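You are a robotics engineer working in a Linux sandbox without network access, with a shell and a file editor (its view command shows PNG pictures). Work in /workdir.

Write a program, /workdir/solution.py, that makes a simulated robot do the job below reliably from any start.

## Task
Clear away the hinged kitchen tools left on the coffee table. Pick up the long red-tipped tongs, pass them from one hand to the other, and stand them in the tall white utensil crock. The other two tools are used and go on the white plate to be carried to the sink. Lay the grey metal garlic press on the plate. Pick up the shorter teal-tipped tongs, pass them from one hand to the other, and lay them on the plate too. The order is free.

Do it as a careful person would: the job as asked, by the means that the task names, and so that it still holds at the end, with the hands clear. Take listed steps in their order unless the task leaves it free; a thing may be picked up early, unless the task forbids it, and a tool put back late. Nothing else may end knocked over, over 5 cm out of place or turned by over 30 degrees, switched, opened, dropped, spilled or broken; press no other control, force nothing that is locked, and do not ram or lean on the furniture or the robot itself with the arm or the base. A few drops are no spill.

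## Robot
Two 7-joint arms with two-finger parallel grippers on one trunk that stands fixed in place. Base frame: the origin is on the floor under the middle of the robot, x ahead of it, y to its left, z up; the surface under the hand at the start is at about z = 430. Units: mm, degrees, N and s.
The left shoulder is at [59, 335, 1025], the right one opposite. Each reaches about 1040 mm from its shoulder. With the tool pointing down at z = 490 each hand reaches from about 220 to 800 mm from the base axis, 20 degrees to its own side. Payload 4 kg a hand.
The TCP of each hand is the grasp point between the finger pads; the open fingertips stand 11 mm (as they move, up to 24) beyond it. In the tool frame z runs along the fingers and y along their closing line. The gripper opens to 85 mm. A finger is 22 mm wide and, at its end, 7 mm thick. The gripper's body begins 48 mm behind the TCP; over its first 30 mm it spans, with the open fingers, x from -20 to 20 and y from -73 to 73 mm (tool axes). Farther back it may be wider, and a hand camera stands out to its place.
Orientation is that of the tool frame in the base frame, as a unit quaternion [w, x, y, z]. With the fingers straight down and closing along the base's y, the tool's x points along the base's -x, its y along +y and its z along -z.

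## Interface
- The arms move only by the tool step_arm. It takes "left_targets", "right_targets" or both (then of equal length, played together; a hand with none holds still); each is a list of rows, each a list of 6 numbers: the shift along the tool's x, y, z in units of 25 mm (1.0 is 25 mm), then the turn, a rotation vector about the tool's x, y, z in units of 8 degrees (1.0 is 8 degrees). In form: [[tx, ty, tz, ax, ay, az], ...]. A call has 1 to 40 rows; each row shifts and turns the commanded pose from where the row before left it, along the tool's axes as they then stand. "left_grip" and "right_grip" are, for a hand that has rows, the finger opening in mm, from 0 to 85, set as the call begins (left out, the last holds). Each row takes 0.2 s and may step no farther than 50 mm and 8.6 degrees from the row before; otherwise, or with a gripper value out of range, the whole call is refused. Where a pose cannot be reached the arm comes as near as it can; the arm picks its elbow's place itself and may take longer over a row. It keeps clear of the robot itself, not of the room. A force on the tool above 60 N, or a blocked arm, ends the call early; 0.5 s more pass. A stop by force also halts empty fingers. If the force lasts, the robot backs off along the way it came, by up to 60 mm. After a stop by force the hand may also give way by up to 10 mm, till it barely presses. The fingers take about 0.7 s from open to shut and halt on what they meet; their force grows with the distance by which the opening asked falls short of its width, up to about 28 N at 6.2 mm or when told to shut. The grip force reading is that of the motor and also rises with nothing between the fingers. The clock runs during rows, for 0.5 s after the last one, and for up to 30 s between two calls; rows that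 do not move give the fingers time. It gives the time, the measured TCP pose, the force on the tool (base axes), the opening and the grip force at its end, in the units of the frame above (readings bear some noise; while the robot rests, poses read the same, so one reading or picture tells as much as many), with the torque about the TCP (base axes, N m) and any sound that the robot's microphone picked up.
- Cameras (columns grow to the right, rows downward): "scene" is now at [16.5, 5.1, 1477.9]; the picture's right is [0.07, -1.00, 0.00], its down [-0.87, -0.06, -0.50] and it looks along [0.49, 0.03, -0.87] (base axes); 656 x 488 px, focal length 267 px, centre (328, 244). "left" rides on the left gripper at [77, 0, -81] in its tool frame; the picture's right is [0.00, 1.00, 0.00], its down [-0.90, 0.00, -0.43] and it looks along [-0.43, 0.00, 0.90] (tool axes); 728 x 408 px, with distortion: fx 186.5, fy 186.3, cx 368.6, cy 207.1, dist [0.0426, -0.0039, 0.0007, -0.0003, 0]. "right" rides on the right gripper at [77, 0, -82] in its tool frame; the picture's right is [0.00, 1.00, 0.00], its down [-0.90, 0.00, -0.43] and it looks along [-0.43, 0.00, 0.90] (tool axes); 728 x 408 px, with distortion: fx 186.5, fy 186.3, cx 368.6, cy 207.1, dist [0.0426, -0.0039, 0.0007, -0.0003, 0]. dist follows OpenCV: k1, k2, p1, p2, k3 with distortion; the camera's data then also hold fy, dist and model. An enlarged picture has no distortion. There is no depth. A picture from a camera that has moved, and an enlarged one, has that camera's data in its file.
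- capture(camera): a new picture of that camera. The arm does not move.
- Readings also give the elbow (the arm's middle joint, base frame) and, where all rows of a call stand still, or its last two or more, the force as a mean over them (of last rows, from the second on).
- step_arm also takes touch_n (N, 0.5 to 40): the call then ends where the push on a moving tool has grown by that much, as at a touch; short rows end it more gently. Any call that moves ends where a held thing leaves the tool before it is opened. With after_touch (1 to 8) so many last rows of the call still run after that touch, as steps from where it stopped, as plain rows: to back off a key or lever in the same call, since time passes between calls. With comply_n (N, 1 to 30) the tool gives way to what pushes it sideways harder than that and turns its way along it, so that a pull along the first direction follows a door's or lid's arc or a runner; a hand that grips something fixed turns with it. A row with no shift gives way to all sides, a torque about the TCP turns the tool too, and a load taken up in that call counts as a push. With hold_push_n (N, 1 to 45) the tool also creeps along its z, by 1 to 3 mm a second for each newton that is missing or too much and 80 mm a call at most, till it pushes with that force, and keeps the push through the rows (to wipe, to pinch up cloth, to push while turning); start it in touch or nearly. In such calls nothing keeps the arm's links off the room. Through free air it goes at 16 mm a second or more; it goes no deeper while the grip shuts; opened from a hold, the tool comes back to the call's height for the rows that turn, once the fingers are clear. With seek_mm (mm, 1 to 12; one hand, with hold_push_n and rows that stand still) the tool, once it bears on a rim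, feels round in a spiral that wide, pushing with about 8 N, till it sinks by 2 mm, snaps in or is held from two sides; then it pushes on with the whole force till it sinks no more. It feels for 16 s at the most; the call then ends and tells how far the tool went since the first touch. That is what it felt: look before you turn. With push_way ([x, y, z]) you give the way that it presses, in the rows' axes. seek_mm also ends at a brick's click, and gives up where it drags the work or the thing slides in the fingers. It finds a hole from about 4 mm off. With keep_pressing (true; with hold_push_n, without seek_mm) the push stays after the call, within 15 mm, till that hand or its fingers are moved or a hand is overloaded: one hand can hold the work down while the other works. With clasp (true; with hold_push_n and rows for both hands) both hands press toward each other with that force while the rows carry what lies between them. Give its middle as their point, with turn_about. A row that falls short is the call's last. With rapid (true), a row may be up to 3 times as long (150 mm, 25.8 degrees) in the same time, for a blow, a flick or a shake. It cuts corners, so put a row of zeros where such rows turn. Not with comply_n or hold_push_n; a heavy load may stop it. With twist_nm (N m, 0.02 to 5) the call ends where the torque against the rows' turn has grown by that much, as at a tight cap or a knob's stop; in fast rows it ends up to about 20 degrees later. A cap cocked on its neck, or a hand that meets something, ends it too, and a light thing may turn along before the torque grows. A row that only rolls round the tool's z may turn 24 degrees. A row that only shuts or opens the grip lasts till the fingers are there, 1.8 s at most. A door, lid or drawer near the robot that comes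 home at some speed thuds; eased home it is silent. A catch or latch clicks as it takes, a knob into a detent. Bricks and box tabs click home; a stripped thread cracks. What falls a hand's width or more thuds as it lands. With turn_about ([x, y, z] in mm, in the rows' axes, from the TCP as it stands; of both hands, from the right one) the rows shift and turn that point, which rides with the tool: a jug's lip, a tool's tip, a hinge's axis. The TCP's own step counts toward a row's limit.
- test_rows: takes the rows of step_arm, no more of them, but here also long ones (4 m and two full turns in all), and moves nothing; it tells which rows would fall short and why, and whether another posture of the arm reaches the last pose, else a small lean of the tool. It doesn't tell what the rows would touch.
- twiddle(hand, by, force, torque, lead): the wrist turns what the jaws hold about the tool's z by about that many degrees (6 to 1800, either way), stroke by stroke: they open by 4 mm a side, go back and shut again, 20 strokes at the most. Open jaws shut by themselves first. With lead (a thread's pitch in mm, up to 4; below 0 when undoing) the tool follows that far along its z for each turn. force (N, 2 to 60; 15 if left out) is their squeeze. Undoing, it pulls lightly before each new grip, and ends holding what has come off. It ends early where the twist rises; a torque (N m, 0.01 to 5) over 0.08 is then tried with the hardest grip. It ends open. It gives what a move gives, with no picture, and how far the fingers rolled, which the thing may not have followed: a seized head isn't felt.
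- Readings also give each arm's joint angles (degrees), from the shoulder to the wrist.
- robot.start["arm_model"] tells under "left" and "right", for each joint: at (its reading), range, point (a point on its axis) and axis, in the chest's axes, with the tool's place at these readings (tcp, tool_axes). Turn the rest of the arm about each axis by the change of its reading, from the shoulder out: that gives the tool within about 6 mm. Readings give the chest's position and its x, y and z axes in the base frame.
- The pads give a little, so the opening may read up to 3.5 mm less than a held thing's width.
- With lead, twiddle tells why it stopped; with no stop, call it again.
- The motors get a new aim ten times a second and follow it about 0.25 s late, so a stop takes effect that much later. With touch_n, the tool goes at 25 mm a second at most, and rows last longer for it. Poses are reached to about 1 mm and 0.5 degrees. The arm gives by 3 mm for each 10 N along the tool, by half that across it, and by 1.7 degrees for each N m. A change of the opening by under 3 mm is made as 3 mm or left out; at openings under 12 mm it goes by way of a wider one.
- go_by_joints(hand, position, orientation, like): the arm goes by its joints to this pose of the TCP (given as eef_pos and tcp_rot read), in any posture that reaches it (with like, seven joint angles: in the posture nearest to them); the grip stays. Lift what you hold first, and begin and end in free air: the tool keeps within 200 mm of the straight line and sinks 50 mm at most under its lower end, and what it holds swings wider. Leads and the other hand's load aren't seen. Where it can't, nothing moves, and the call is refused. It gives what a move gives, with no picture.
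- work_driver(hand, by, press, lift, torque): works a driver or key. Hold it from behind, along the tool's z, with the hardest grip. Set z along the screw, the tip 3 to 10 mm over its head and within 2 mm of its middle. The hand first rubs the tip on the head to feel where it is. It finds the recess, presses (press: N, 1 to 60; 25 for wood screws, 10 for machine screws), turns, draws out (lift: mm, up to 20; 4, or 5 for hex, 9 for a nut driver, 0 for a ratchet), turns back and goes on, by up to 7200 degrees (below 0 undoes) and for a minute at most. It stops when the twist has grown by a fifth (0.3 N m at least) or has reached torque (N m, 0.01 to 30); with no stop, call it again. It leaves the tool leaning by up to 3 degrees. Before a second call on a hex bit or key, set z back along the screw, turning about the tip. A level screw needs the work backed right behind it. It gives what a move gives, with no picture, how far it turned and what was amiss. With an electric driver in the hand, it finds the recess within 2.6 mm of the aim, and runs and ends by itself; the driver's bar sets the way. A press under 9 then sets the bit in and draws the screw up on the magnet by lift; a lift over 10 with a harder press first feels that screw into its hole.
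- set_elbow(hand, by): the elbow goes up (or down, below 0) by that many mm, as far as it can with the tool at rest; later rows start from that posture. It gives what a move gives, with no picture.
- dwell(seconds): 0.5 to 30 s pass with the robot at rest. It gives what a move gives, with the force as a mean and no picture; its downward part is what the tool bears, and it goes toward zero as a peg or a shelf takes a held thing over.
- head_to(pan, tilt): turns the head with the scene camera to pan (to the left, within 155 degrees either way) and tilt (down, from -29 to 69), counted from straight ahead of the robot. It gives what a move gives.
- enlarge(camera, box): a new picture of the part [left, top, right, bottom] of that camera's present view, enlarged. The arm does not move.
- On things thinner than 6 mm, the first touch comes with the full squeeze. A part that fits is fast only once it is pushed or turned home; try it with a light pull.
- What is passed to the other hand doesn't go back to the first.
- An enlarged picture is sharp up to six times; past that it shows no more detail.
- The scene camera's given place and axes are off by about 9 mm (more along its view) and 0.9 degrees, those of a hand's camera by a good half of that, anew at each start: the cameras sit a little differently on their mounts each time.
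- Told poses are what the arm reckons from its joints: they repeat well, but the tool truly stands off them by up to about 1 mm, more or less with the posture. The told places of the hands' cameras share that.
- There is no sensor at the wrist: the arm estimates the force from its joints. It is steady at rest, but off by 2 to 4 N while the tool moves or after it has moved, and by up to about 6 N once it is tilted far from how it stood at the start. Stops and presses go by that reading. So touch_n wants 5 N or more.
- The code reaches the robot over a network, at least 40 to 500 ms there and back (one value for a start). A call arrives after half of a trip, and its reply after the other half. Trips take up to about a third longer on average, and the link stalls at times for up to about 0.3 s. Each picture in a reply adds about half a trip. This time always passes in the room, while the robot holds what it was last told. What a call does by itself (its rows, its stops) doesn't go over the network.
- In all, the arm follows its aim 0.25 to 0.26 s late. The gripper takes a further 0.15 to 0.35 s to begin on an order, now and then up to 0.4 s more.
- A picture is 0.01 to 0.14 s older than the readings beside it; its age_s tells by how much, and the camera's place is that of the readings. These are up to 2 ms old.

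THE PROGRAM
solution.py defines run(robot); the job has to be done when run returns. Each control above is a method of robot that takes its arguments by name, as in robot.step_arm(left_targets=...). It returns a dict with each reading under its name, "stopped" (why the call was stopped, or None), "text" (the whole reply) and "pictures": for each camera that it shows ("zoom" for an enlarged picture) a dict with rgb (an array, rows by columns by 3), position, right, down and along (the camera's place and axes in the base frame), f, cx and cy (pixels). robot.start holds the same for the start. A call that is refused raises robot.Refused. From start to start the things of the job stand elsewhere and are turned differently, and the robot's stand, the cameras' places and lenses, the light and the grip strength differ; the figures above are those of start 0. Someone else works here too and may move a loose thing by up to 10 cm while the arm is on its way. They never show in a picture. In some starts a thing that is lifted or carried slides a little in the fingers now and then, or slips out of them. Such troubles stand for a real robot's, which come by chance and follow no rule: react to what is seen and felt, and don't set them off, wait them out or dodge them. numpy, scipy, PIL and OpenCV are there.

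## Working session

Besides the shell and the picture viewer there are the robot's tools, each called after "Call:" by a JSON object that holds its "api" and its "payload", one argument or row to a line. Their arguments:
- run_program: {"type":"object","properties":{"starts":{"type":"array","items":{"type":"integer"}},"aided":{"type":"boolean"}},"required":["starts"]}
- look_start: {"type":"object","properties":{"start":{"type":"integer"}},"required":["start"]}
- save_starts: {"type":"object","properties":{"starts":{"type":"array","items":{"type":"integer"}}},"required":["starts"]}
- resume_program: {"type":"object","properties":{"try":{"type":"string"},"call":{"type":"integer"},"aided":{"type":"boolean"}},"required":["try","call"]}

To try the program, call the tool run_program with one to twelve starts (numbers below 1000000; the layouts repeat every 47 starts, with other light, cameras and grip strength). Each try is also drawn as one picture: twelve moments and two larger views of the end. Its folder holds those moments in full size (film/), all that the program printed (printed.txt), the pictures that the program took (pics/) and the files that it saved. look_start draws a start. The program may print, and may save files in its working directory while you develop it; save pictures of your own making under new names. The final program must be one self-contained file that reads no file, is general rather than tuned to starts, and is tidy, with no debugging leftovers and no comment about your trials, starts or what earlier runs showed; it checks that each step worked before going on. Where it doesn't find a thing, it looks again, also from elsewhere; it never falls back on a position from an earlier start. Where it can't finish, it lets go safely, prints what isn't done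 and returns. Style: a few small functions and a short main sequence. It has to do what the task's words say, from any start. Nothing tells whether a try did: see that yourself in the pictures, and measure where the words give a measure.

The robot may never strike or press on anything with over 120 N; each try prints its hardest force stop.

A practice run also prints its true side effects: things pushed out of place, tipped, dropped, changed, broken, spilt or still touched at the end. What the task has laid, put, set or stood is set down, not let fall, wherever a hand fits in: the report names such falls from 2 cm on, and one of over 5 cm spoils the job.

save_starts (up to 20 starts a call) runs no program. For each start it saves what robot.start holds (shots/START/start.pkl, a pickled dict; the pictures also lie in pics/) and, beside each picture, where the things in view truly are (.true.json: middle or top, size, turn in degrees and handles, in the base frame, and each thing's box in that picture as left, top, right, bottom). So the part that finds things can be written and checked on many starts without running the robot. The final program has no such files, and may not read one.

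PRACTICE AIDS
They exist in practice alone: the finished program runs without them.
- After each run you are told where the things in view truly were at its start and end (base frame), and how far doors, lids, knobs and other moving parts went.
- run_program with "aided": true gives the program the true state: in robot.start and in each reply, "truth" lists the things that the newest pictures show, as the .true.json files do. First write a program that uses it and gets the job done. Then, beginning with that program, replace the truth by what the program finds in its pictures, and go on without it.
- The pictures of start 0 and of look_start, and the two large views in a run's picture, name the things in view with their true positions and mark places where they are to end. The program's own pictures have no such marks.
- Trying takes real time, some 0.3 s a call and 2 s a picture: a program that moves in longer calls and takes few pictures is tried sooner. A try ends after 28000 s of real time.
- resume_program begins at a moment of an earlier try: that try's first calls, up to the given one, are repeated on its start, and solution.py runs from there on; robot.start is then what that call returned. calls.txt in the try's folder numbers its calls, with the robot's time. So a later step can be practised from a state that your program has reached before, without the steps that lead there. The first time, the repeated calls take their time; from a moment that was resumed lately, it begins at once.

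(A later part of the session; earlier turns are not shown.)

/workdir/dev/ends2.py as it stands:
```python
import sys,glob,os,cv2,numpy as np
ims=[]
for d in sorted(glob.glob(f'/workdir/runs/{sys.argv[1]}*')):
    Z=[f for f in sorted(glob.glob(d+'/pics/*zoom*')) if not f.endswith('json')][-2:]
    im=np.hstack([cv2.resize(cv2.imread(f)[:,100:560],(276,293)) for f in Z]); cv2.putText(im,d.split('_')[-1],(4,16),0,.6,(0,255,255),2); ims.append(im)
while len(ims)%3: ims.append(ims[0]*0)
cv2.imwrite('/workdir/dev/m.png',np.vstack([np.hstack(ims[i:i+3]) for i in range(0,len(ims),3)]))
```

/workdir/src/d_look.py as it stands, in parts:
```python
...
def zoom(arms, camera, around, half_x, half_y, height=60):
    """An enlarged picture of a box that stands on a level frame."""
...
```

```bash
cd /workdir && cat src/e_job.py
```

```text
# ---------------------------------------------------------------- choosing grips and places

Grip = namedtuple("Grip", "cost hand on_tool roll opening")  # on_tool: the hand in the tool's frame

TAKER_LEAN = -35
TAKER_AT = {RED: 31, TEAL: 28}  # on the bare steel between hinge and pads
GIVER_AT = {RED: (128, 150, 172), TEAL: (125, 140)}
ASIDE = {PRESS: range(22, 71, 8), TEAL: range(30, 63, 8)}  # from the plate's middle, best first
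PLATE_HALF = {PRESS: "left", TEAL: "right"}  # where there is a choice
LEANS = (0, 15, -15, 30, -30)


def grip_pose(along, lean, backward=False, aside=0, sink=-2.5):
    """The hand in a tool's frame, its wrist leaning toward the tool's far end.

    The camera is on the side of the far end, or of the hinge if backward. The fingertips' lowest
    corner is sink below the tool's underside.
    """
    tips = frame(along, aside, 11 * abs(np.sin(np.radians(lean))) - sink, pitch=lean)
    return tips @ frame(z=FINGERTIP, yaw=180 * backward) @ DOWN


def taker_grip(tool, lean=TAKER_LEAN):
    return grip_pose(TAKER_AT[tool], lean, backward=tool == RED, sink=12 if tool == RED else 4)


def one_arm(on_tool):
    return abs(on_tool[1, 3]) > 10


def fingertips(hand_pose):
    return placed(hand_pose, [(0, 0, FINGERTIP)])[0]


def over_plate(world, hand_pose):
    return beyond_plate(world, fingertips(hand_pose)) < -5


def rolled(lying, grip):
    """The hand at a lying tool, rolled about the tool's length so that it reaches farther."""
    pivot = frame(y=grip.on_tool[1, 3], z=2.5)
    rise = 16 * abs(np.sin(np.radians(grip.roll)))
    return raised(lying, rise) @ pivot @ frame(roll=grip.roll) @ inv(pivot) @ grip.on_tool


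def grips(world, tool, hands, alongs, leans, rolls=(0,), sides=(False, True), arms=(0,)):
    """The grips that are in reach and clear of other things, best first.

    arms: 0 takes the whole tool between the fingers, 1 or -1 only one arm of the tongs.
    The plate is in the way only of a grip beside it; the press can then still be drawn off it.
    """
    found, others, with_plate = [], posts(world, without=(tool, PLATE)), posts(world, without=(tool,))
    for hand, along, lean, roll, backward, arm in product(hands, alongs, leans, rolls, sides, arms):
        width = 6 if arm else 2 * half_width(tool, along + 11)
        on_tool = grip_pose(along, lean, backward, arm * (half_width(tool, along) - 4))
        for play in (24, 16):
            grip = Grip(0, hand, on_tool, roll, min(width + play, 85))
            pose = rolled(world[tool], grip)
            cost = strain(hand, pose)
            if cost == np.inf:
                break
            balls = placed(pose, hand_balls(grip.opening))
            room = clearance(balls, others if over_plate(world, pose) else with_plate)
            cost += abs(lean) / 5 + abs(roll) + abs(along - 0.47 * LENGTH[tool]) / 6 + (24 - play) / 2
            if room > 1 or tool == PRESS and clearance(balls, others) > 1:
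                found.append(grip._replace(cost=cost + 3 * max(0, 14 - room)))
    return sorted(found, key=lambda grip: grip.cost)


def spots(world, tool, onto):
    """Poses for a tool, with their costs: to one side of the plate, or where both hands reach it."""
    back = -LENGTH[tool] / 2
    if onto == PLATE:
        plate = world[PLATE] @ frame(z=ABOVE_TABLE[tool], yaw=bearing("right", world[PLATE]))
        return [(abs(turn) / 5 + (aside - ASIDE[tool][0]) / 2 + 3 * (side != PLATE_HALF[tool]),
                 plate @ frame(yaw=turn) @ frame(y=SIDE[side] * aside, yaw=reverse) @ frame(back))
                for turn, reverse, side, aside in product(range(-90, 90, 10), (0, 180), SIDE, ASIDE[tool])]
    return [(abs(x - 600) / 10 + abs(y - 60) / 15 + abs(wrap(2 * yaw + 180)) / 30,
             frame(x, y, TABLE, yaw) @ frame(back))
            for x, y, yaw in product((560, 600, 640, 680), range(-120, 301, 60), range(0, 360, 30))
            if beyond_table(world["edges"], np.array([x, y])) < -80]


def release_opening(tool, on_tool):
    return 20 if one_arm(on_tool) else min(85, 2 * half_width(tool, fingertips(on_tool)[0] + 15) + 12)


def best_spot(world, tool, hand, on_tool, onto):
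    """The best spot on the plate or the table at which the hand can set a tool down: (cost, pose)."""
    best, others = (np.inf, None), posts(world, without=(tool, onto))
    balls = np.vstack([tool_balls(tool), placed(on_tool, hand_balls(release_opening(tool, on_tool)))])
    for cost, pose in sorted(spots(world, tool, onto), key=lambda spot: spot[0]):
        if cost < best[0] and (cost := cost + strain(hand, pose @ on_tool)) < best[0]:
            room = clearance(placed(pose, balls), others)
            cost += 2 * max(0, (8 if onto else 40) - room)
            if room > 0 and cost < best[0]:
                best = cost, pose
    return best


def crock_stance(world, hand, on_tool):
    """The red tongs' poses with their tips at the crock's mouth and on its bottom, or None."""
    best, others = (np.inf, None), posts(world, without=(RED,))
    for lean, turn, sense in product((14, 18, 22), range(-45, 46, 15), (0, 180)):
        axis = world[CROCK] @ frame(yaw=bearing(hand, world[CROCK]) + turn)
        hanging = frame(pitch=90 - lean) @ frame(roll=sense) @ frame(-LENGTH[RED], z=-9)
        mouth, bottom = axis @ frame(-8, z=HEIGHT[CROCK]) @ hanging, axis @ frame(1.3 * lean, z=8) @ hanging
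        at = bottom @ on_tool
        if at[2, 0] > 0 and clearance(placed(at, hand_balls(50)), others) > 5:
            cost = lean + abs(turn) / 5 + strain(hand, at) + strain(hand, raised(mouth, 45) @ on_tool)
            best = min(best, (cost, (mouth, bottom)), key=lambda option: option[0])
    return best[1]


def with_best_spot(world, tool, options, onto):
    """The grip that is best for both picking a tool up and setting it down, or None."""
    best = np.inf, None
    for grip in sorted(options, key=lambda grip: grip.cost)[:40]:
        if grip.cost < best[0]:
            cost = grip.cost + best_spot(world, tool, grip.hand, grip.on_tool, onto)[0]
            best = min(best, (cost, grip), key=lambda option: option[0])
    return best[1]


def grip_to_give(world, tool, hands):
    return next(iter(grips(world, tool, hands, GIVER_AT[tool], (0, 12, 24), sides=(False,))), None)


def grip_to_deliver(world, tool, hands):
    if tool == RED:
        return next(iter(grips(world, RED, hands, [TAKER_AT[RED]], (-20, TAKER_LEAN), sides=(True,))), None)
    if tool == TEAL:
        return with_best_spot(world, TEAL, grips(world, TEAL, hands, (35, 70, 95), LEANS), PLATE)
    return with_best_spot(world, PRESS, grips(world, PRESS, hands, (64, 84, 106), LEANS, (0, 8, -8)), PLATE)


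def grip_to_shift(world, tool, hands):
    """Any grip by which a tool can be moved to a better place on the table."""
    rolls = (0, 8, -8, 16, -16, 24, -24)
    if tool == PRESS:
        options = grips(world, tool, hands, range(55, 150, 20), LEANS, rolls)
    else:
        options = (grips(world, tool, hands, (35, 60), LEANS, rolls)
                   + grips(world, tool, hands, range(85, 160, 25), LEANS)
                   + grips(world, tool, hands, range(160, LENGTH[tool] - 10, 25), LEANS, rolls, arms=(1, -1)))
    return with_best_spot(world, tool, options, None)


def giver_for(world, tool):
    """The left hand gives, unless the tongs' place is out of the right hand's reach."""
    if tool == RED:
        return "left" if crock_stance(world, "right", taker_grip(RED)) else "right"
    return "left" if best_spot(world, TEAL, "right", taker_grip(TEAL), PLATE)[0] < np.inf else "right"


def need(plan, what):
    if plan is None:
        raise Setback(f"no way to {what}")
    return plan


# ---------------------------------------------------------------- the steps

def approach(arms, tool, choose, hands):
    """Bring a hand to just above a tool, looking twice on the way; return the grip to use."""
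    grip, surveyed = need(choose(arms.world, tool, hands), f"grip the {tool}"), arms.world[tool]
    hand, goal = grip.hand, rolled(surveyed, grip)
    arms.travel(hand, raised(goal, 130), then=[goal], **{hand + "_grip": 85})
    look_again(arms, tool, arms.picture(hand))
    trust_hand_camera(arms, tool, surveyed)
    for _ in range(3):
        grip = need(choose(arms.world, tool, [hand]), f"grip the {tool}")
        goal = rolled(arms.world[tool], grip)
        arms.travel(hand, raised(goal, 45), then=[goal], **{hand + "_grip": 85})
        if look_again(arms, tool, arms.picture(hand)) < 14:
            return grip
    raise Setback(f"the {tool} does not stay in place")


def draw_off_plate(arms, hand):
    """Slide the press away from the plate by its top, to make room for the fingers."""
    away = fingertips(arms.pose(hand))[:2] - arms.world[PLATE][:2, 3]
    arms.grip(hand, 0)
    arms.follow(hand, [frame(*45 * away / norm(away)) @ arms.pose(hand)], shift=5, touch_n=10)
    arms.release(hand, 40)


def pick(arms, tool, choose, hands):
    """Take a tool off the table or the plate with the grip that choose gives; return the hand."""
    grip = approach(arms, tool, choose, hands)
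    hand, goal = grip.hand, rolled(arms.world[tool], grip)
    lowest = raised(goal, TABLE - arms.world[tool][2, 3])
    arms.follow(hand, [raised(goal, 36)], shift=4, **{hand + "_grip": float(grip.opening)})
    if arms.follow(hand, [lowest], shift=4, touch_n=7):
        arms.follow(hand, [raised(arms.pose(hand), 2)])
    if arms.pose(hand)[2, 3] < lowest[2, 3] + 10 or over_plate(arms.world, goal):
        arms.grip(hand, 0)
    elif tool == PRESS and beyond_plate(arms.world, fingertips(goal)) < 40:
        draw_off_plate(arms, hand)
        raise Setback("the garlic press lay against the plate")
    if not (2 if one_arm(grip.on_tool) else 10) < arms.gap(hand) < min(34, grip.opening - 5):
        arms.release(hand, grip.opening)
        raise Setback(f"the grip on the {tool} failed")
    arms.load[hand] = tool, inv(grip.on_tool)
    arms.lifted.add(tool)
    del arms.world[tool]
    arms.follow(hand, [raised(arms.pose(hand), 45)], shift=15)
    return hand


def lay(arms, hand, onto=None):
    """Set the held tool down on the plate, or else on the table."""
    tool, in_hand = arms.load[hand]
    on_tool, sure = inv(in_hand), onto is None
    for _ in range(4):
        goal = need(best_spot(arms.world, tool, hand, on_tool, onto)[1], f"lay the {tool} down") @ on_tool
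        arms.travel(hand, raised(goal, 24 if sure else 50), then=[goal])
        if sure:
            break
        sure = look_again(arms, onto, arms.picture(hand)) < 25
    if not arms.follow(hand, [raised(goal, -25)], shift=2.5, touch_n=6):
        raise Setback(f"the {tool} met nothing to lie on")
    arms.world[tool] = arms.pose(hand) @ in_hand
    arms.release(hand, release_opening(tool, on_tool))


def pass_over(arms, giver):
    """Pass the held tongs to the other hand, which takes them near the hinge; return that hand."""
    tool, taker = arms.load[giver][0], OTHER[giver]
    meeting = frame(590, -30 * SIDE[giver], TABLE + 70, 90 * SIDE[giver])
    arms.travel(giver, meeting @ inv(arms.load[giver][1]))
    arms.travel(taker, meeting @ frame(-50, 220 * SIDE[giver], 30, pitch=-48) @ DOWN, **{taker + "_grip": 60})
    look_at_load(arms, giver, arms.picture(taker))
    given = inv(arms.load[giver][1])
    arms.follow(giver, [meeting @ given], shift=15)
    taken = taker_grip(tool, TAKER_LEAN + min(0, numbers(given @ DOWN)[5]))
    goal = meeting @ taken
    arms.park(taker)
    arms.travel(taker, goal @ frame(z=-90), then=[goal])
    arms.follow(taker, [goal @ frame(z=-45)])
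    if not arms.follow(taker, [goal], shift=5, touch_n=8):
        arms.grip(taker, 0)
    if not 8 < arms.gap(taker) < 30:
        arms.release(taker, 60)
        raise Setback(f"the {taker} hand missed the {tool}")
    arms.load[taker] = tool, inv(taken)
    arms.release(giver, 70)
    arms.passed_to[tool] = taker
    arms.park(giver)
    return taker


def watch_crock(arms, hand):
    """Look at the crock, and at the tongs that one hand holds over it, with the other hand."""
    watcher, heading = OTHER[hand], numbers(arms.pose(hand) @ DOWN)[3]
    views = [raised(arms.world[CROCK], 295) @ frame(yaw=heading - SIDE[watcher] * turn, pitch=-65)
             @ DOWN @ frame(-77, 0, -340) for turn in (65, 80, 50, 95, 110)]
    arms.travel(watcher, min(views, key=lambda view: strain(watcher, view)), **{watcher + "_grip": 85})
    picture = zoom(arms, watcher, raised(arms.world[CROCK], HEIGHT[CROCK]), 130, 130, 260)
    return max(look_again(arms, CROCK, picture), look_at_load(arms, hand, picture))


def stand(arms, hand):
    """Stand the held red tongs in the crock."""
    sure = False
    for _ in range(4):
        on_tool = inv(arms.load[hand][1])
        mouth, bottom = need(crock_stance(arms.world, hand, on_tool), "reach the crock")
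        arms.travel(hand, raised(mouth, 45) @ on_tool, then=[bottom @ on_tool])
        if sure:
            break
        sure = watch_crock(arms, hand) < 30
    if arms.follow(hand, [raised(mouth, -25) @ on_tool, bottom @ frame(-35) @ on_tool], shift=5, touch_n=10):
        raise Setback("the red tongs caught on the crock")
    if not arms.follow(hand, [bottom @ frame(35) @ on_tool], shift=2.5, touch_n=6):
        raise Setback("the red tongs did not reach the crock's bottom")
    arms.release(hand, 55)


def clear_away(arms, tool, stuck):
    """Take one tool to its place; if it lies awkwardly, only move it to a better spot."""
    to_pass = tool != PRESS and tool not in arms.passed_to
    hands = SIDE if tool == PRESS else [giver_for(arms.world, tool) if to_pass else arms.passed_to[tool]]
    choose = grip_to_give if to_pass else grip_to_deliver
    if stuck or choose(arms.world, tool, hands) is None:
        lay(arms, pick(arms, tool, grip_to_shift, hands))
        return
    hand = pick(arms, tool, choose, hands)
    if to_pass:
        hand = pass_over(arms, hand)
    if tool == RED:
        stand(arms, hand)
    else:
        lay(arms, hand, PLATE)


def free_hands(arms):
    """Put down whatever is still held, and take both hands away."""
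    for hand in sorted(SIDE, key=lambda hand: arms.load[hand] is not None):
        if arms.load[hand]:
            lay(arms, hand)
        elif arms.gap(hand) < 19:
            arms.release(hand, 50)
        arms.park(hand)


def run(robot):
    arms, tries, undone = Arms(robot), Counter(), list(HOME)
    robot.head_to(pan=5, tilt=57)
    for _ in range(40):
        try:
            free_hands(arms)
            survey(arms)
            undone = [tool for tool in HOME if not is_home(arms.world, tool)]
            doable = [tool for tool in undone if {tool, HOME[tool]} <= arms.world.keys() and tries[tool] < 9]
            if not doable:
                break
            tool = min(doable, key=lambda tool: tries[tool] // 3)
            tries[tool] += 1
            clear_away(arms, tool, stuck=tries[tool] % 4 == 0)
        except (Setback, robot.Refused) as setback:
            print(setback)
    print("Not done: " + ", ".join(undone) if undone else "All three tools are cleared away.")
```

```bash
cd /workdir && cat src/a_head.py src/c_motion.py
```

```text
"""Clear the hinged kitchen tools off the coffee table.

The garlic press is laid on the plate. Each pair of tongs is picked up by one hand and passed to
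the other, which lays the teal pair on the plate and stands the red pair in the crock.

Lengths are in mm, angles in degrees and poses are 4 x 4 matrices in the base frame. A tool's own
frame has its origin under the hinge, x along the tool and z up.
"""
from collections import Counter, namedtuple
from itertools import product

import cv2
import numpy as np
from numpy.linalg import inv, norm
from scipy.spatial import ConvexHull
from scipy.spatial.transform import Rotation

TABLE = 430.0
SIDE = {"left": 1, "right": -1}
OTHER = {"left": "right", "right": "left"}
RED, TEAL, PRESS, PLATE, CROCK = "red tongs", "teal tongs", "garlic press", "plate", "crock"
LENGTH = {RED: 259, TEAL: 201, PRESS: 172}
HEIGHT = {RED: 18, TEAL: 18, PRESS: 31, PLATE: 24, CROCK: 170}
RADIUS = {PLATE: 125, CROCK: 66}
HOME = {PRESS: PLATE, TEAL: PLATE, RED: CROCK}
ABOVE_TABLE = {PRESS: 10, TEAL: 20, RED: 24}  # when lying on the plate
SPREAD = np.tan(np.radians(7))  # of each arm of the open tongs
FINGERTIP = 24.5  # beyond the TCP
REACH = 722  # from shoulder to wrist, with the elbow still a little bent
DOWN = np.diag([1.0, -1.0, -1.0, 1.0])


class Setback(Exception):
    """A step did not work; the table has to be looked at again."""


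# ---------------------------------------------------------------- geometry

def frame(x=0, y=0, z=0, yaw=0, roll=0, pitch=0):
    pose = np.eye(4)
    pose[:3, :3] = Rotation.from_euler("ZXY", [yaw, roll, pitch], degrees=True).as_matrix()
    pose[:3, 3] = x, y, z
    return pose


def numbers(pose):
    """The arguments of frame() that give this pose."""
    return np.r_[pose[:3, 3], Rotation.from_matrix(pose[:3, :3]).as_euler("ZXY", degrees=True)]


def raised(pose, by):
    return frame(z=by) @ pose


def placed(pose, points):
    """Points of a frame in base coordinates; further columns are kept."""
    points = np.array(points, float)
    points[:, :3] = points[:, :3] @ pose[:3, :3].T + pose[:3, 3]
    return points


def middle(name, pose):
    return pose @ frame(LENGTH.get(name, 0) / 2)


def apart(name, pose, other):
    """How far the ends of a thing at one pose are from its ends at another."""
    ends = [(0, 0, 0), (LENGTH.get(name, 0), 0, 0)]
    return norm(placed(pose, ends) - placed(other, ends), axis=1).max()


def wrap(angle):
    return (angle + 180) % 360 - 180


def shoulder(hand):
    return np.array([60.0, 332.0 * SIDE[hand], 1025.0])


def bearing(hand, pose):
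    """The direction from a shoulder to a pose, seen from above."""
    x, y, _ = pose[:3, 3] - shoulder(hand)
    return np.degrees(np.arctan2(y, x))


def twist(hand, pose):
    """How far the hand is turned from the middle of its wrist's range."""
    return wrap(numbers(pose @ DOWN)[3] - bearing(hand, pose) + 15 * SIDE[hand])


def strain(hand, pose):
    """How awkward a hand pose is for the arm; infinite where it is out of reach."""
    stretch = norm(pose[:3, 3] - 309.5 * pose[:3, 2] - shoulder(hand))
    if not 300 < stretch < REACH:
        return np.inf
    return max(0, (stretch - 690) / 7, (450 - stretch) / 35) ** 2 + max(0, abs(twist(hand, pose)) - 120) / 4


def hand_balls(opening):
    """Spheres (x, y, z, radius) that cover the hand, in its tool frame."""
    y = opening / 2
    finger = [(-6, y + 4, 19, 5), (6, y + 4, 19, 5), (0, y + 7, 2, 10), (0, y + 16, -25, 17),
              (0, 55, -65, 22), (55, 25, -155, 28)]
    body = [(0, 0, -70, 30), (0, 0, -120, 42), (0, 0, -180, 42), (0, 0, -240, 45),
            (0, 0, -310, 52), (-42, 0, -105, 27), (82, 0, -100, 22)]
    return np.array(finger + [(x, -y, z, r) for x, y, z, r in finger] + body, float)


def half_width(tool, along):
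    return 8.0 + 0 * along if tool == PRESS else 7.5 + SPREAD * along


def tool_balls(tool, held=False):
    """Spheres that cover a tool in its own frame; held tongs are squeezed shut."""
    along = np.linspace(0, LENGTH[tool], 24)
    if tool == PRESS:
        return np.array([(x, 0, 16, 16 if 15 < x < 35 else 9) for x in along])
    if held:
        return np.array([(x, 0, 9, 10) for x in along])
    return np.array([(x, side * (half_width(tool, x) - 4), 9, 4) for x in along for side in (1, -1)])


def posts(world, without=()):
    """What stands on the table, as upright cylinders (x, y, top, radius)."""
    rows = [world["clutter"]]
    for name in HEIGHT:
        if name in world and name not in without:
            shape = placed(world[name], tool_balls(name) if name in LENGTH else [(0, 0, 0, RADIUS[name])])
            shape[:, 2] = world[name][2, 3] + HEIGHT[name]
            rows.append(shape)
    return np.vstack(rows)


def gaps(balls, cylinders):
    """Sideways and upward distances from each sphere's centre to each cylinder."""
    aside = norm(balls[:, None, :2] - cylinders[:, :2], axis=2) - cylinders[:, 3]
    return aside, balls[:, 2:3] - cylinders[:, 2]


def clearance(balls, cylinders):
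    aside, above = gaps(balls, cylinders)
    distance = np.hypot(np.maximum(aside, 0), np.maximum(above, 0))
    return np.min(distance - balls[:, 3:], initial=100)


def lift_to_clear(balls, cylinders, margin=30):
    """How far the spheres must rise to pass over the table and the cylinders near them."""
    aside, above = gaps(balls, cylinders)
    near = aside - balls[:, 3:] < margin + 5
    lowest = min(np.min((above - balls[:, 3:])[near], initial=margin),
                 np.min(balls[:, 2] - balls[:, 3]) - TABLE)
    return max(0, margin - lowest)


def beyond_table(edges, points):
    """How far points are outside the table's edges; negative inside."""
    return np.max(points[..., :2] @ edges[:, :2].T + edges[:, 2], axis=-1)


def beyond_plate(world, points):
    """How far points are outside the plate's rim, seen from above; negative inside."""
    if PLATE not in world:
        return np.inf
    return norm(points[..., :2] - world[PLATE][:2, 3], axis=-1) - RADIUS[PLATE]


def overhang(world, tool):
    """How far outside the plate's rim a tool's farthest point lies."""
    return np.max(beyond_plate(world, placed(world[tool], tool_balls(tool)))) if tool in world else np.inf


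def is_home(world, tool):
    if tool == RED:
        return RED in world and world[RED][2, 3] > TABLE + HEIGHT[CROCK]
    return overhang(world, tool) < 22


# ---------------------------------------------------------------- moving the arms

class Arms:
    """The robot with its newest readings, what it has seen and what each hand holds."""

    def __init__(self, robot):
        self.robot = robot
        self.now = robot.start
        self.world = {"clutter": np.zeros((0, 4))}
        self.load = {"left": None, "right": None}  # (tool, its pose in the hand)
        self.lifted = set()
        self.passed_to = {}
        self.camera_error = {}  # of a hand's camera in the tool frame, of the head's in the base frame

    def pose(self, hand):
        w, x, y, z = self.now[hand + "_tcp_rot"]
        pose = frame(*self.now[hand + "_eef_pos"])
        pose[:3, :3] = Rotation.from_quat([x, y, z, w]).as_matrix()
        return pose

    def gap(self, hand):
        return self.now[hand + "_finger_gap"]

    def rows(self, hand, path, shift, turn):
        """Rows that lead through the poses of path, in steps no longer than shift and turn."""
        rows, last = [], self.pose(hand)
        for pose in path:
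            step = inv(last) @ pose
            spin = Rotation.from_matrix(step[:3, :3]).as_rotvec(degrees=True)
            count = int(max(norm(step[:3, 3]) / shift, norm(spin) / turn)) + 1
            for i in range(count):
                turned = Rotation.from_rotvec(spin * i / count, degrees=True)
                rows.append([*turned.inv().apply(step[:3, 3]) / count / 25, *spin / count / 8])
            last = pose
        return np.array(rows).tolist()

    def feasible(self, hand, path):
        rows = self.rows(hand, path[::-1][::len(path) // 32 + 1][::-1], 500, 90)
        return "fall short" not in self.robot.test_rows(**{hand + "_targets": rows})["text"]

    def step(self, hand, rows, **options):
        self.now = self.robot.step_arm(**{hand + "_targets": rows}, **options)
        self.check_loads()

    def check_loads(self):
        for hand, load in self.load.items():
            if load and self.gap(hand) < 2:
                self.load[hand] = None
                raise Setback(f"the {load[0]} slipped out of the {hand} hand")

    def follow(self, hand, path, shift=40, **options):
        """Go through the poses of path. With touch_n, tell whether something was touched."""
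        rows = self.rows(hand, path, shift, 8.4)
        for first in range(0, len(rows), 40):
            self.step(hand, rows[first:first + 40], **options)
            if self.now["stopped"]:
                if "touch_n" in options:
                    return True
                raise Setback(f"the {hand} arm was stopped: {self.now['stopped']}")
        if norm(self.pose(hand)[:3, 3] - path[-1][:3, 3]) > 8:
            raise Setback(f"the {hand} arm fell short")
        return False

    def grip(self, hand, opening):
        self.step(hand, [[0] * 6], **{hand + "_grip": float(opening)})

    def release(self, hand, opening):
        """Open a hand and draw it back along its fingers."""
        self.load[hand] = None
        self.grip(hand, opening)
        self.follow(hand, [raised(self.pose(hand) @ frame(z=-65), 15)], shift=20)

    def picture(self, camera, box=None):
        """A camera's picture, or an enlarged part of it, with the camera's place put right."""
        reply = self.robot.enlarge(camera=camera, box=box) if box else self.robot.capture(camera=camera)
        picture = dict(reply["pictures"]["zoom" if box else camera])
        mount = self.pose(camera) if camera in SIDE else np.eye(4)
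        picture["position"] = picture["position"] + mount[:3, :3] @ self.camera_error.get(camera, np.zeros(3))
        picture["clear"] = np.ones(picture["rgb"].shape[:2], np.uint8)
        if camera in SIDE:
            hide_fingers(picture, mount, self.gap(camera))
        return picture

    def balls(self, hand):
        """Spheres that cover a hand and its load, even if that tips in the fingers, in the tool frame."""
        balls = [hand_balls(self.gap(hand))]
        if self.load[hand]:
            tool, in_hand = self.load[hand]
            balls += [placed(frame(pitch=tip) @ in_hand, tool_balls(tool, held=True)) for tip in (-10, 0, 10)]
        return np.vstack(balls)

    def route(self, hand, goal, turns):
        """A way to goal that stays just above everything; turns are extra full turns of the hand."""
        start, end = numbers(self.pose(hand) @ DOWN), numbers(goal @ DOWN)
        turn = twist(hand, goal) - twist(hand, self.pose(hand))
        end[3] = start[3] + turn + wrap(end[3] - start[3] - turn) + 360 * turns
        count = int(max(norm((end - start)[:3]) / 30, norm((end - start)[3:]) / 7.5)) + 2
        line = [frame(*row) @ DOWN for row in np.linspace(start, end, count)]
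        balls, cylinders = self.balls(hand), posts(self.world)
        lifts = np.array([lift_to_clear(placed(pose, balls), cylinders) for pose in line])
        steps = abs(np.arange(count)[:, None] - np.arange(count))
        lifts = np.max(lifts - 25 * np.maximum(steps - 1, 0), axis=1)
        return [raised(pose, lift) for pose, lift in zip(line, lifts)] + [goal]

    def try_route(self, hand, goal, then=(), **options):
        """Go to goal by a way that leaves the poses in then in reach; tell whether there is one."""
        for turns in (0, 1, -1):
            path = self.route(hand, goal, turns)
            if len(path) < 60 and self.feasible(hand, path + list(then)):
                self.follow(hand, path, **options)
                return True
        return False

    def travel(self, hand, goal, then=(), **options):
        """Go to goal: directly, or from the resting pose, or else by the joints."""
        if not self.try_route(hand, goal, then, **options):
            self.park(hand)
            if not self.try_route(hand, goal, then, **options):
                self.swing(hand, goal)
                self.follow(hand, [goal], **options)

    def swing(self, hand, goal):
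        """Go over goal by the joints, high above everything, ending in an easy posture."""
        def aloft(pose):
            balls = placed(pose, self.balls(hand))
            return raised(pose, max(0, TABLE + HEIGHT[CROCK] + 80 - np.min(balls[:, 2] - balls[:, 3])))

        self.follow(hand, [aloft(self.pose(hand))])
        x, y, z, w = Rotation.from_matrix(goal[:3, :3]).as_quat().tolist()
        self.now = self.robot.go_by_joints(hand=hand, position=aloft(goal)[:3, 3].tolist(),
                                           orientation=[w, x, y, z], like=[-10, 60, -20, 90, 20, 30, 0])
        self.check_loads()

    def park(self, hand):
        """Rest a hand at its side in an easy posture; what it holds stays over the table."""
        x, y = (620, 250) if self.load[hand] else (450, 510)
        goal = frame(x, y * SIDE[hand], 720) @ DOWN
        there = np.abs(self.pose(hand) - goal).max() < 5 or self.try_route(hand, goal)
        joints = self.now[hand + "_joint angles"]
        if not (there and -60 < joints[2] < 15 and abs(joints[4]) < 90):
            self.swing(hand, goal)
```

```bash
cd /workdir && python3 - <<'E'
import cv2,numpy as np
d='runs/026_start504/pics/'
a=[cv2.imread(d+f) for f in ('059_left.png','085_left.png')]
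z=[cv2.imread(d+'183_zoom.png'),cv2.imread(sorted(__import__('glob').glob('runs/026_start508/pics/*zoom.png'))[-2])]
top=np.hstack(a); bot=np.hstack([cv2.resize(x,(728,542)) for x in z])
cv2.imwrite('dev/m.png',np.vstack([top,bot]))
E
```

```text
(no output)
```

View /workdir/dev/m.png

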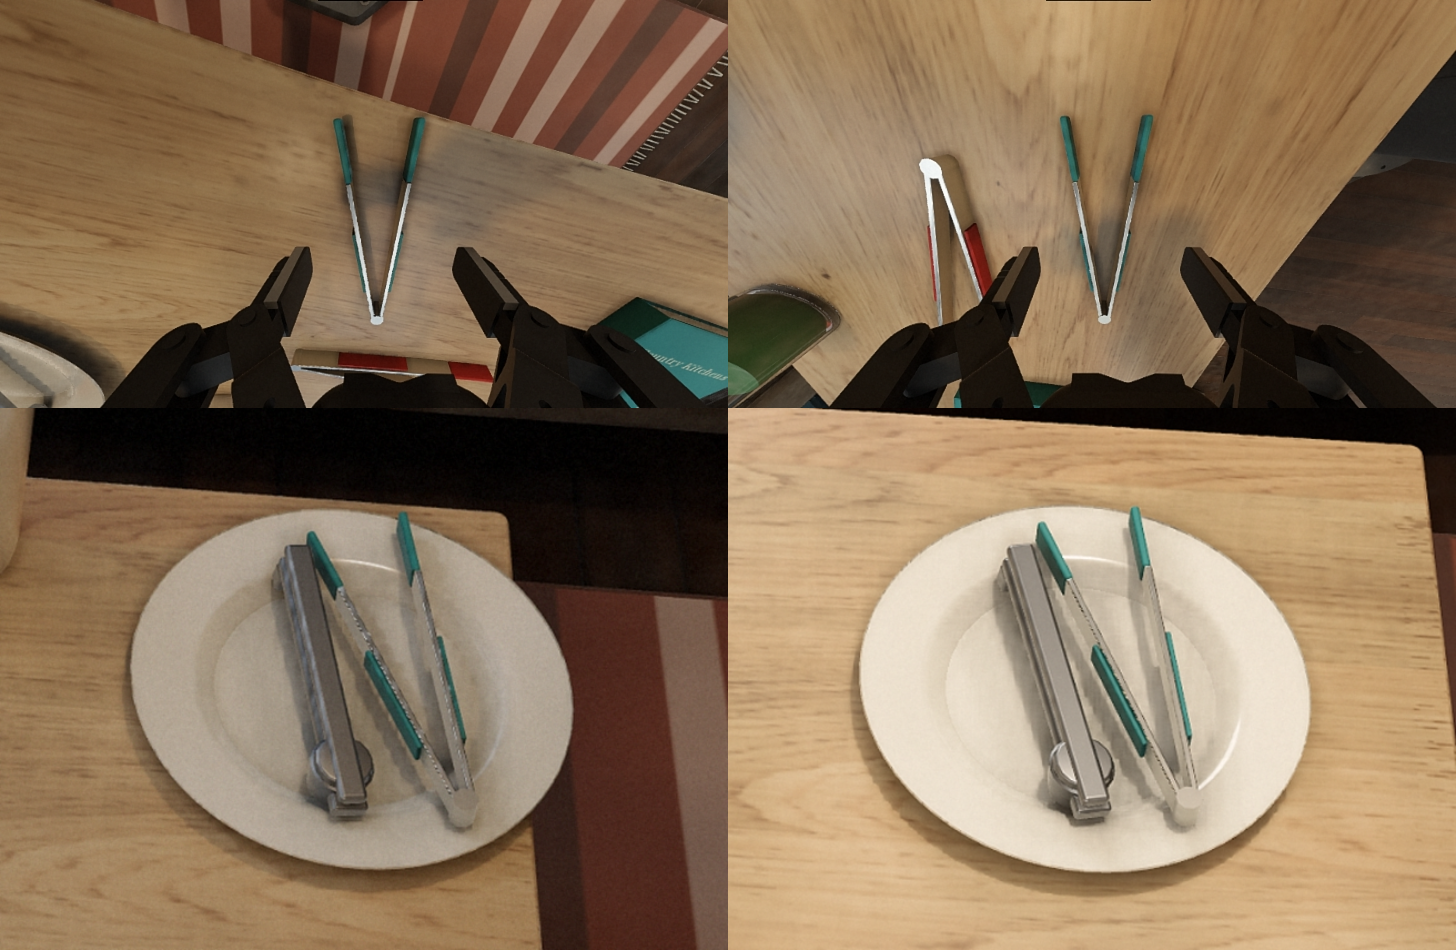

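```bash
cd /workdir && python3 dev/ends2.py 026 && for d in runs/0*; do if [ -f $d/printed.txt ] && grep -q "slipped" $d/printed.txt; then echo $d $(grep slipped $d/printed.txt | tr '\n' ';'); fi; done | tail -40
```

```text
runs/010_start0 the teal tongs slipped out of the left hand;the red tongs slipped out of the left hand;
runs/010_start32 the teal tongs slipped out of the left hand;the red tongs slipped out of the left hand;the red tongs slipped out of the left hand;the red tongs slipped out of the left hand;the red tongs slipped out of the left hand;the red tongs slipped out of the left hand;
runs/010_start7 the teal tongs slipped out of the left hand;
runs/011_start32 the garlic press slipped out of the right hand;the red tongs slipped out of the left hand;
runs/012_start0 the teal tongs slipped out of the left hand;
runs/012_start21 the garlic press slipped out of the right hand;
runs/013_start11 the garlic press slipped out of the right hand;
runs/013_start12 the garlic press slipped out of the right hand;
runs/015_start31 the red tongs slipped out of the left hand;
runs/015_start33 the garlic press slipped out of the right hand;
runs/015_start37 the garlic press slipped out of the right hand;
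runs/016_start45 the red tongs slipped out of the left hand;
runs/016_start53 the red tongs slipped out of the left hand;
runs/019_start124 the garlic press slipped out of the right hand;the garlic press slipped out of the right hand;
runs/019_start144 the garlic press slipped out of the right hand;
runs/020_start241 the red tongs slipped out of the right hand;
runs/021_start306 the garlic press slipped out of the right hand;
runs/021_start314 the garlic press slipped out of the right hand;the red tongs slipped out of the left hand;the red tongs slipped out of the left hand;the red tongs slipped out of the left hand;the red tongs slipped out of the right hand;
runs/021_start342 the garlic press slipped out of the right hand;the garlic press slipped out of the right hand;
runs/023_start342 the garlic press slipped out of the right hand;
runs/025_start499 the red tongs slipped out of the left hand;
runs/025_start503 the red tongs slipped out of the left hand;
runs/026_start476 the garlic press slipped out of the right hand;the teal tongs slipped out of the left hand;
runs/026_start484 the teal tongs slipped out of the left hand;the red tongs slipped out of the left hand;
runs/026_start504 the teal tongs slipped out of the left hand;
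runs/026_start512 the red tongs slipped out of the left hand;
```

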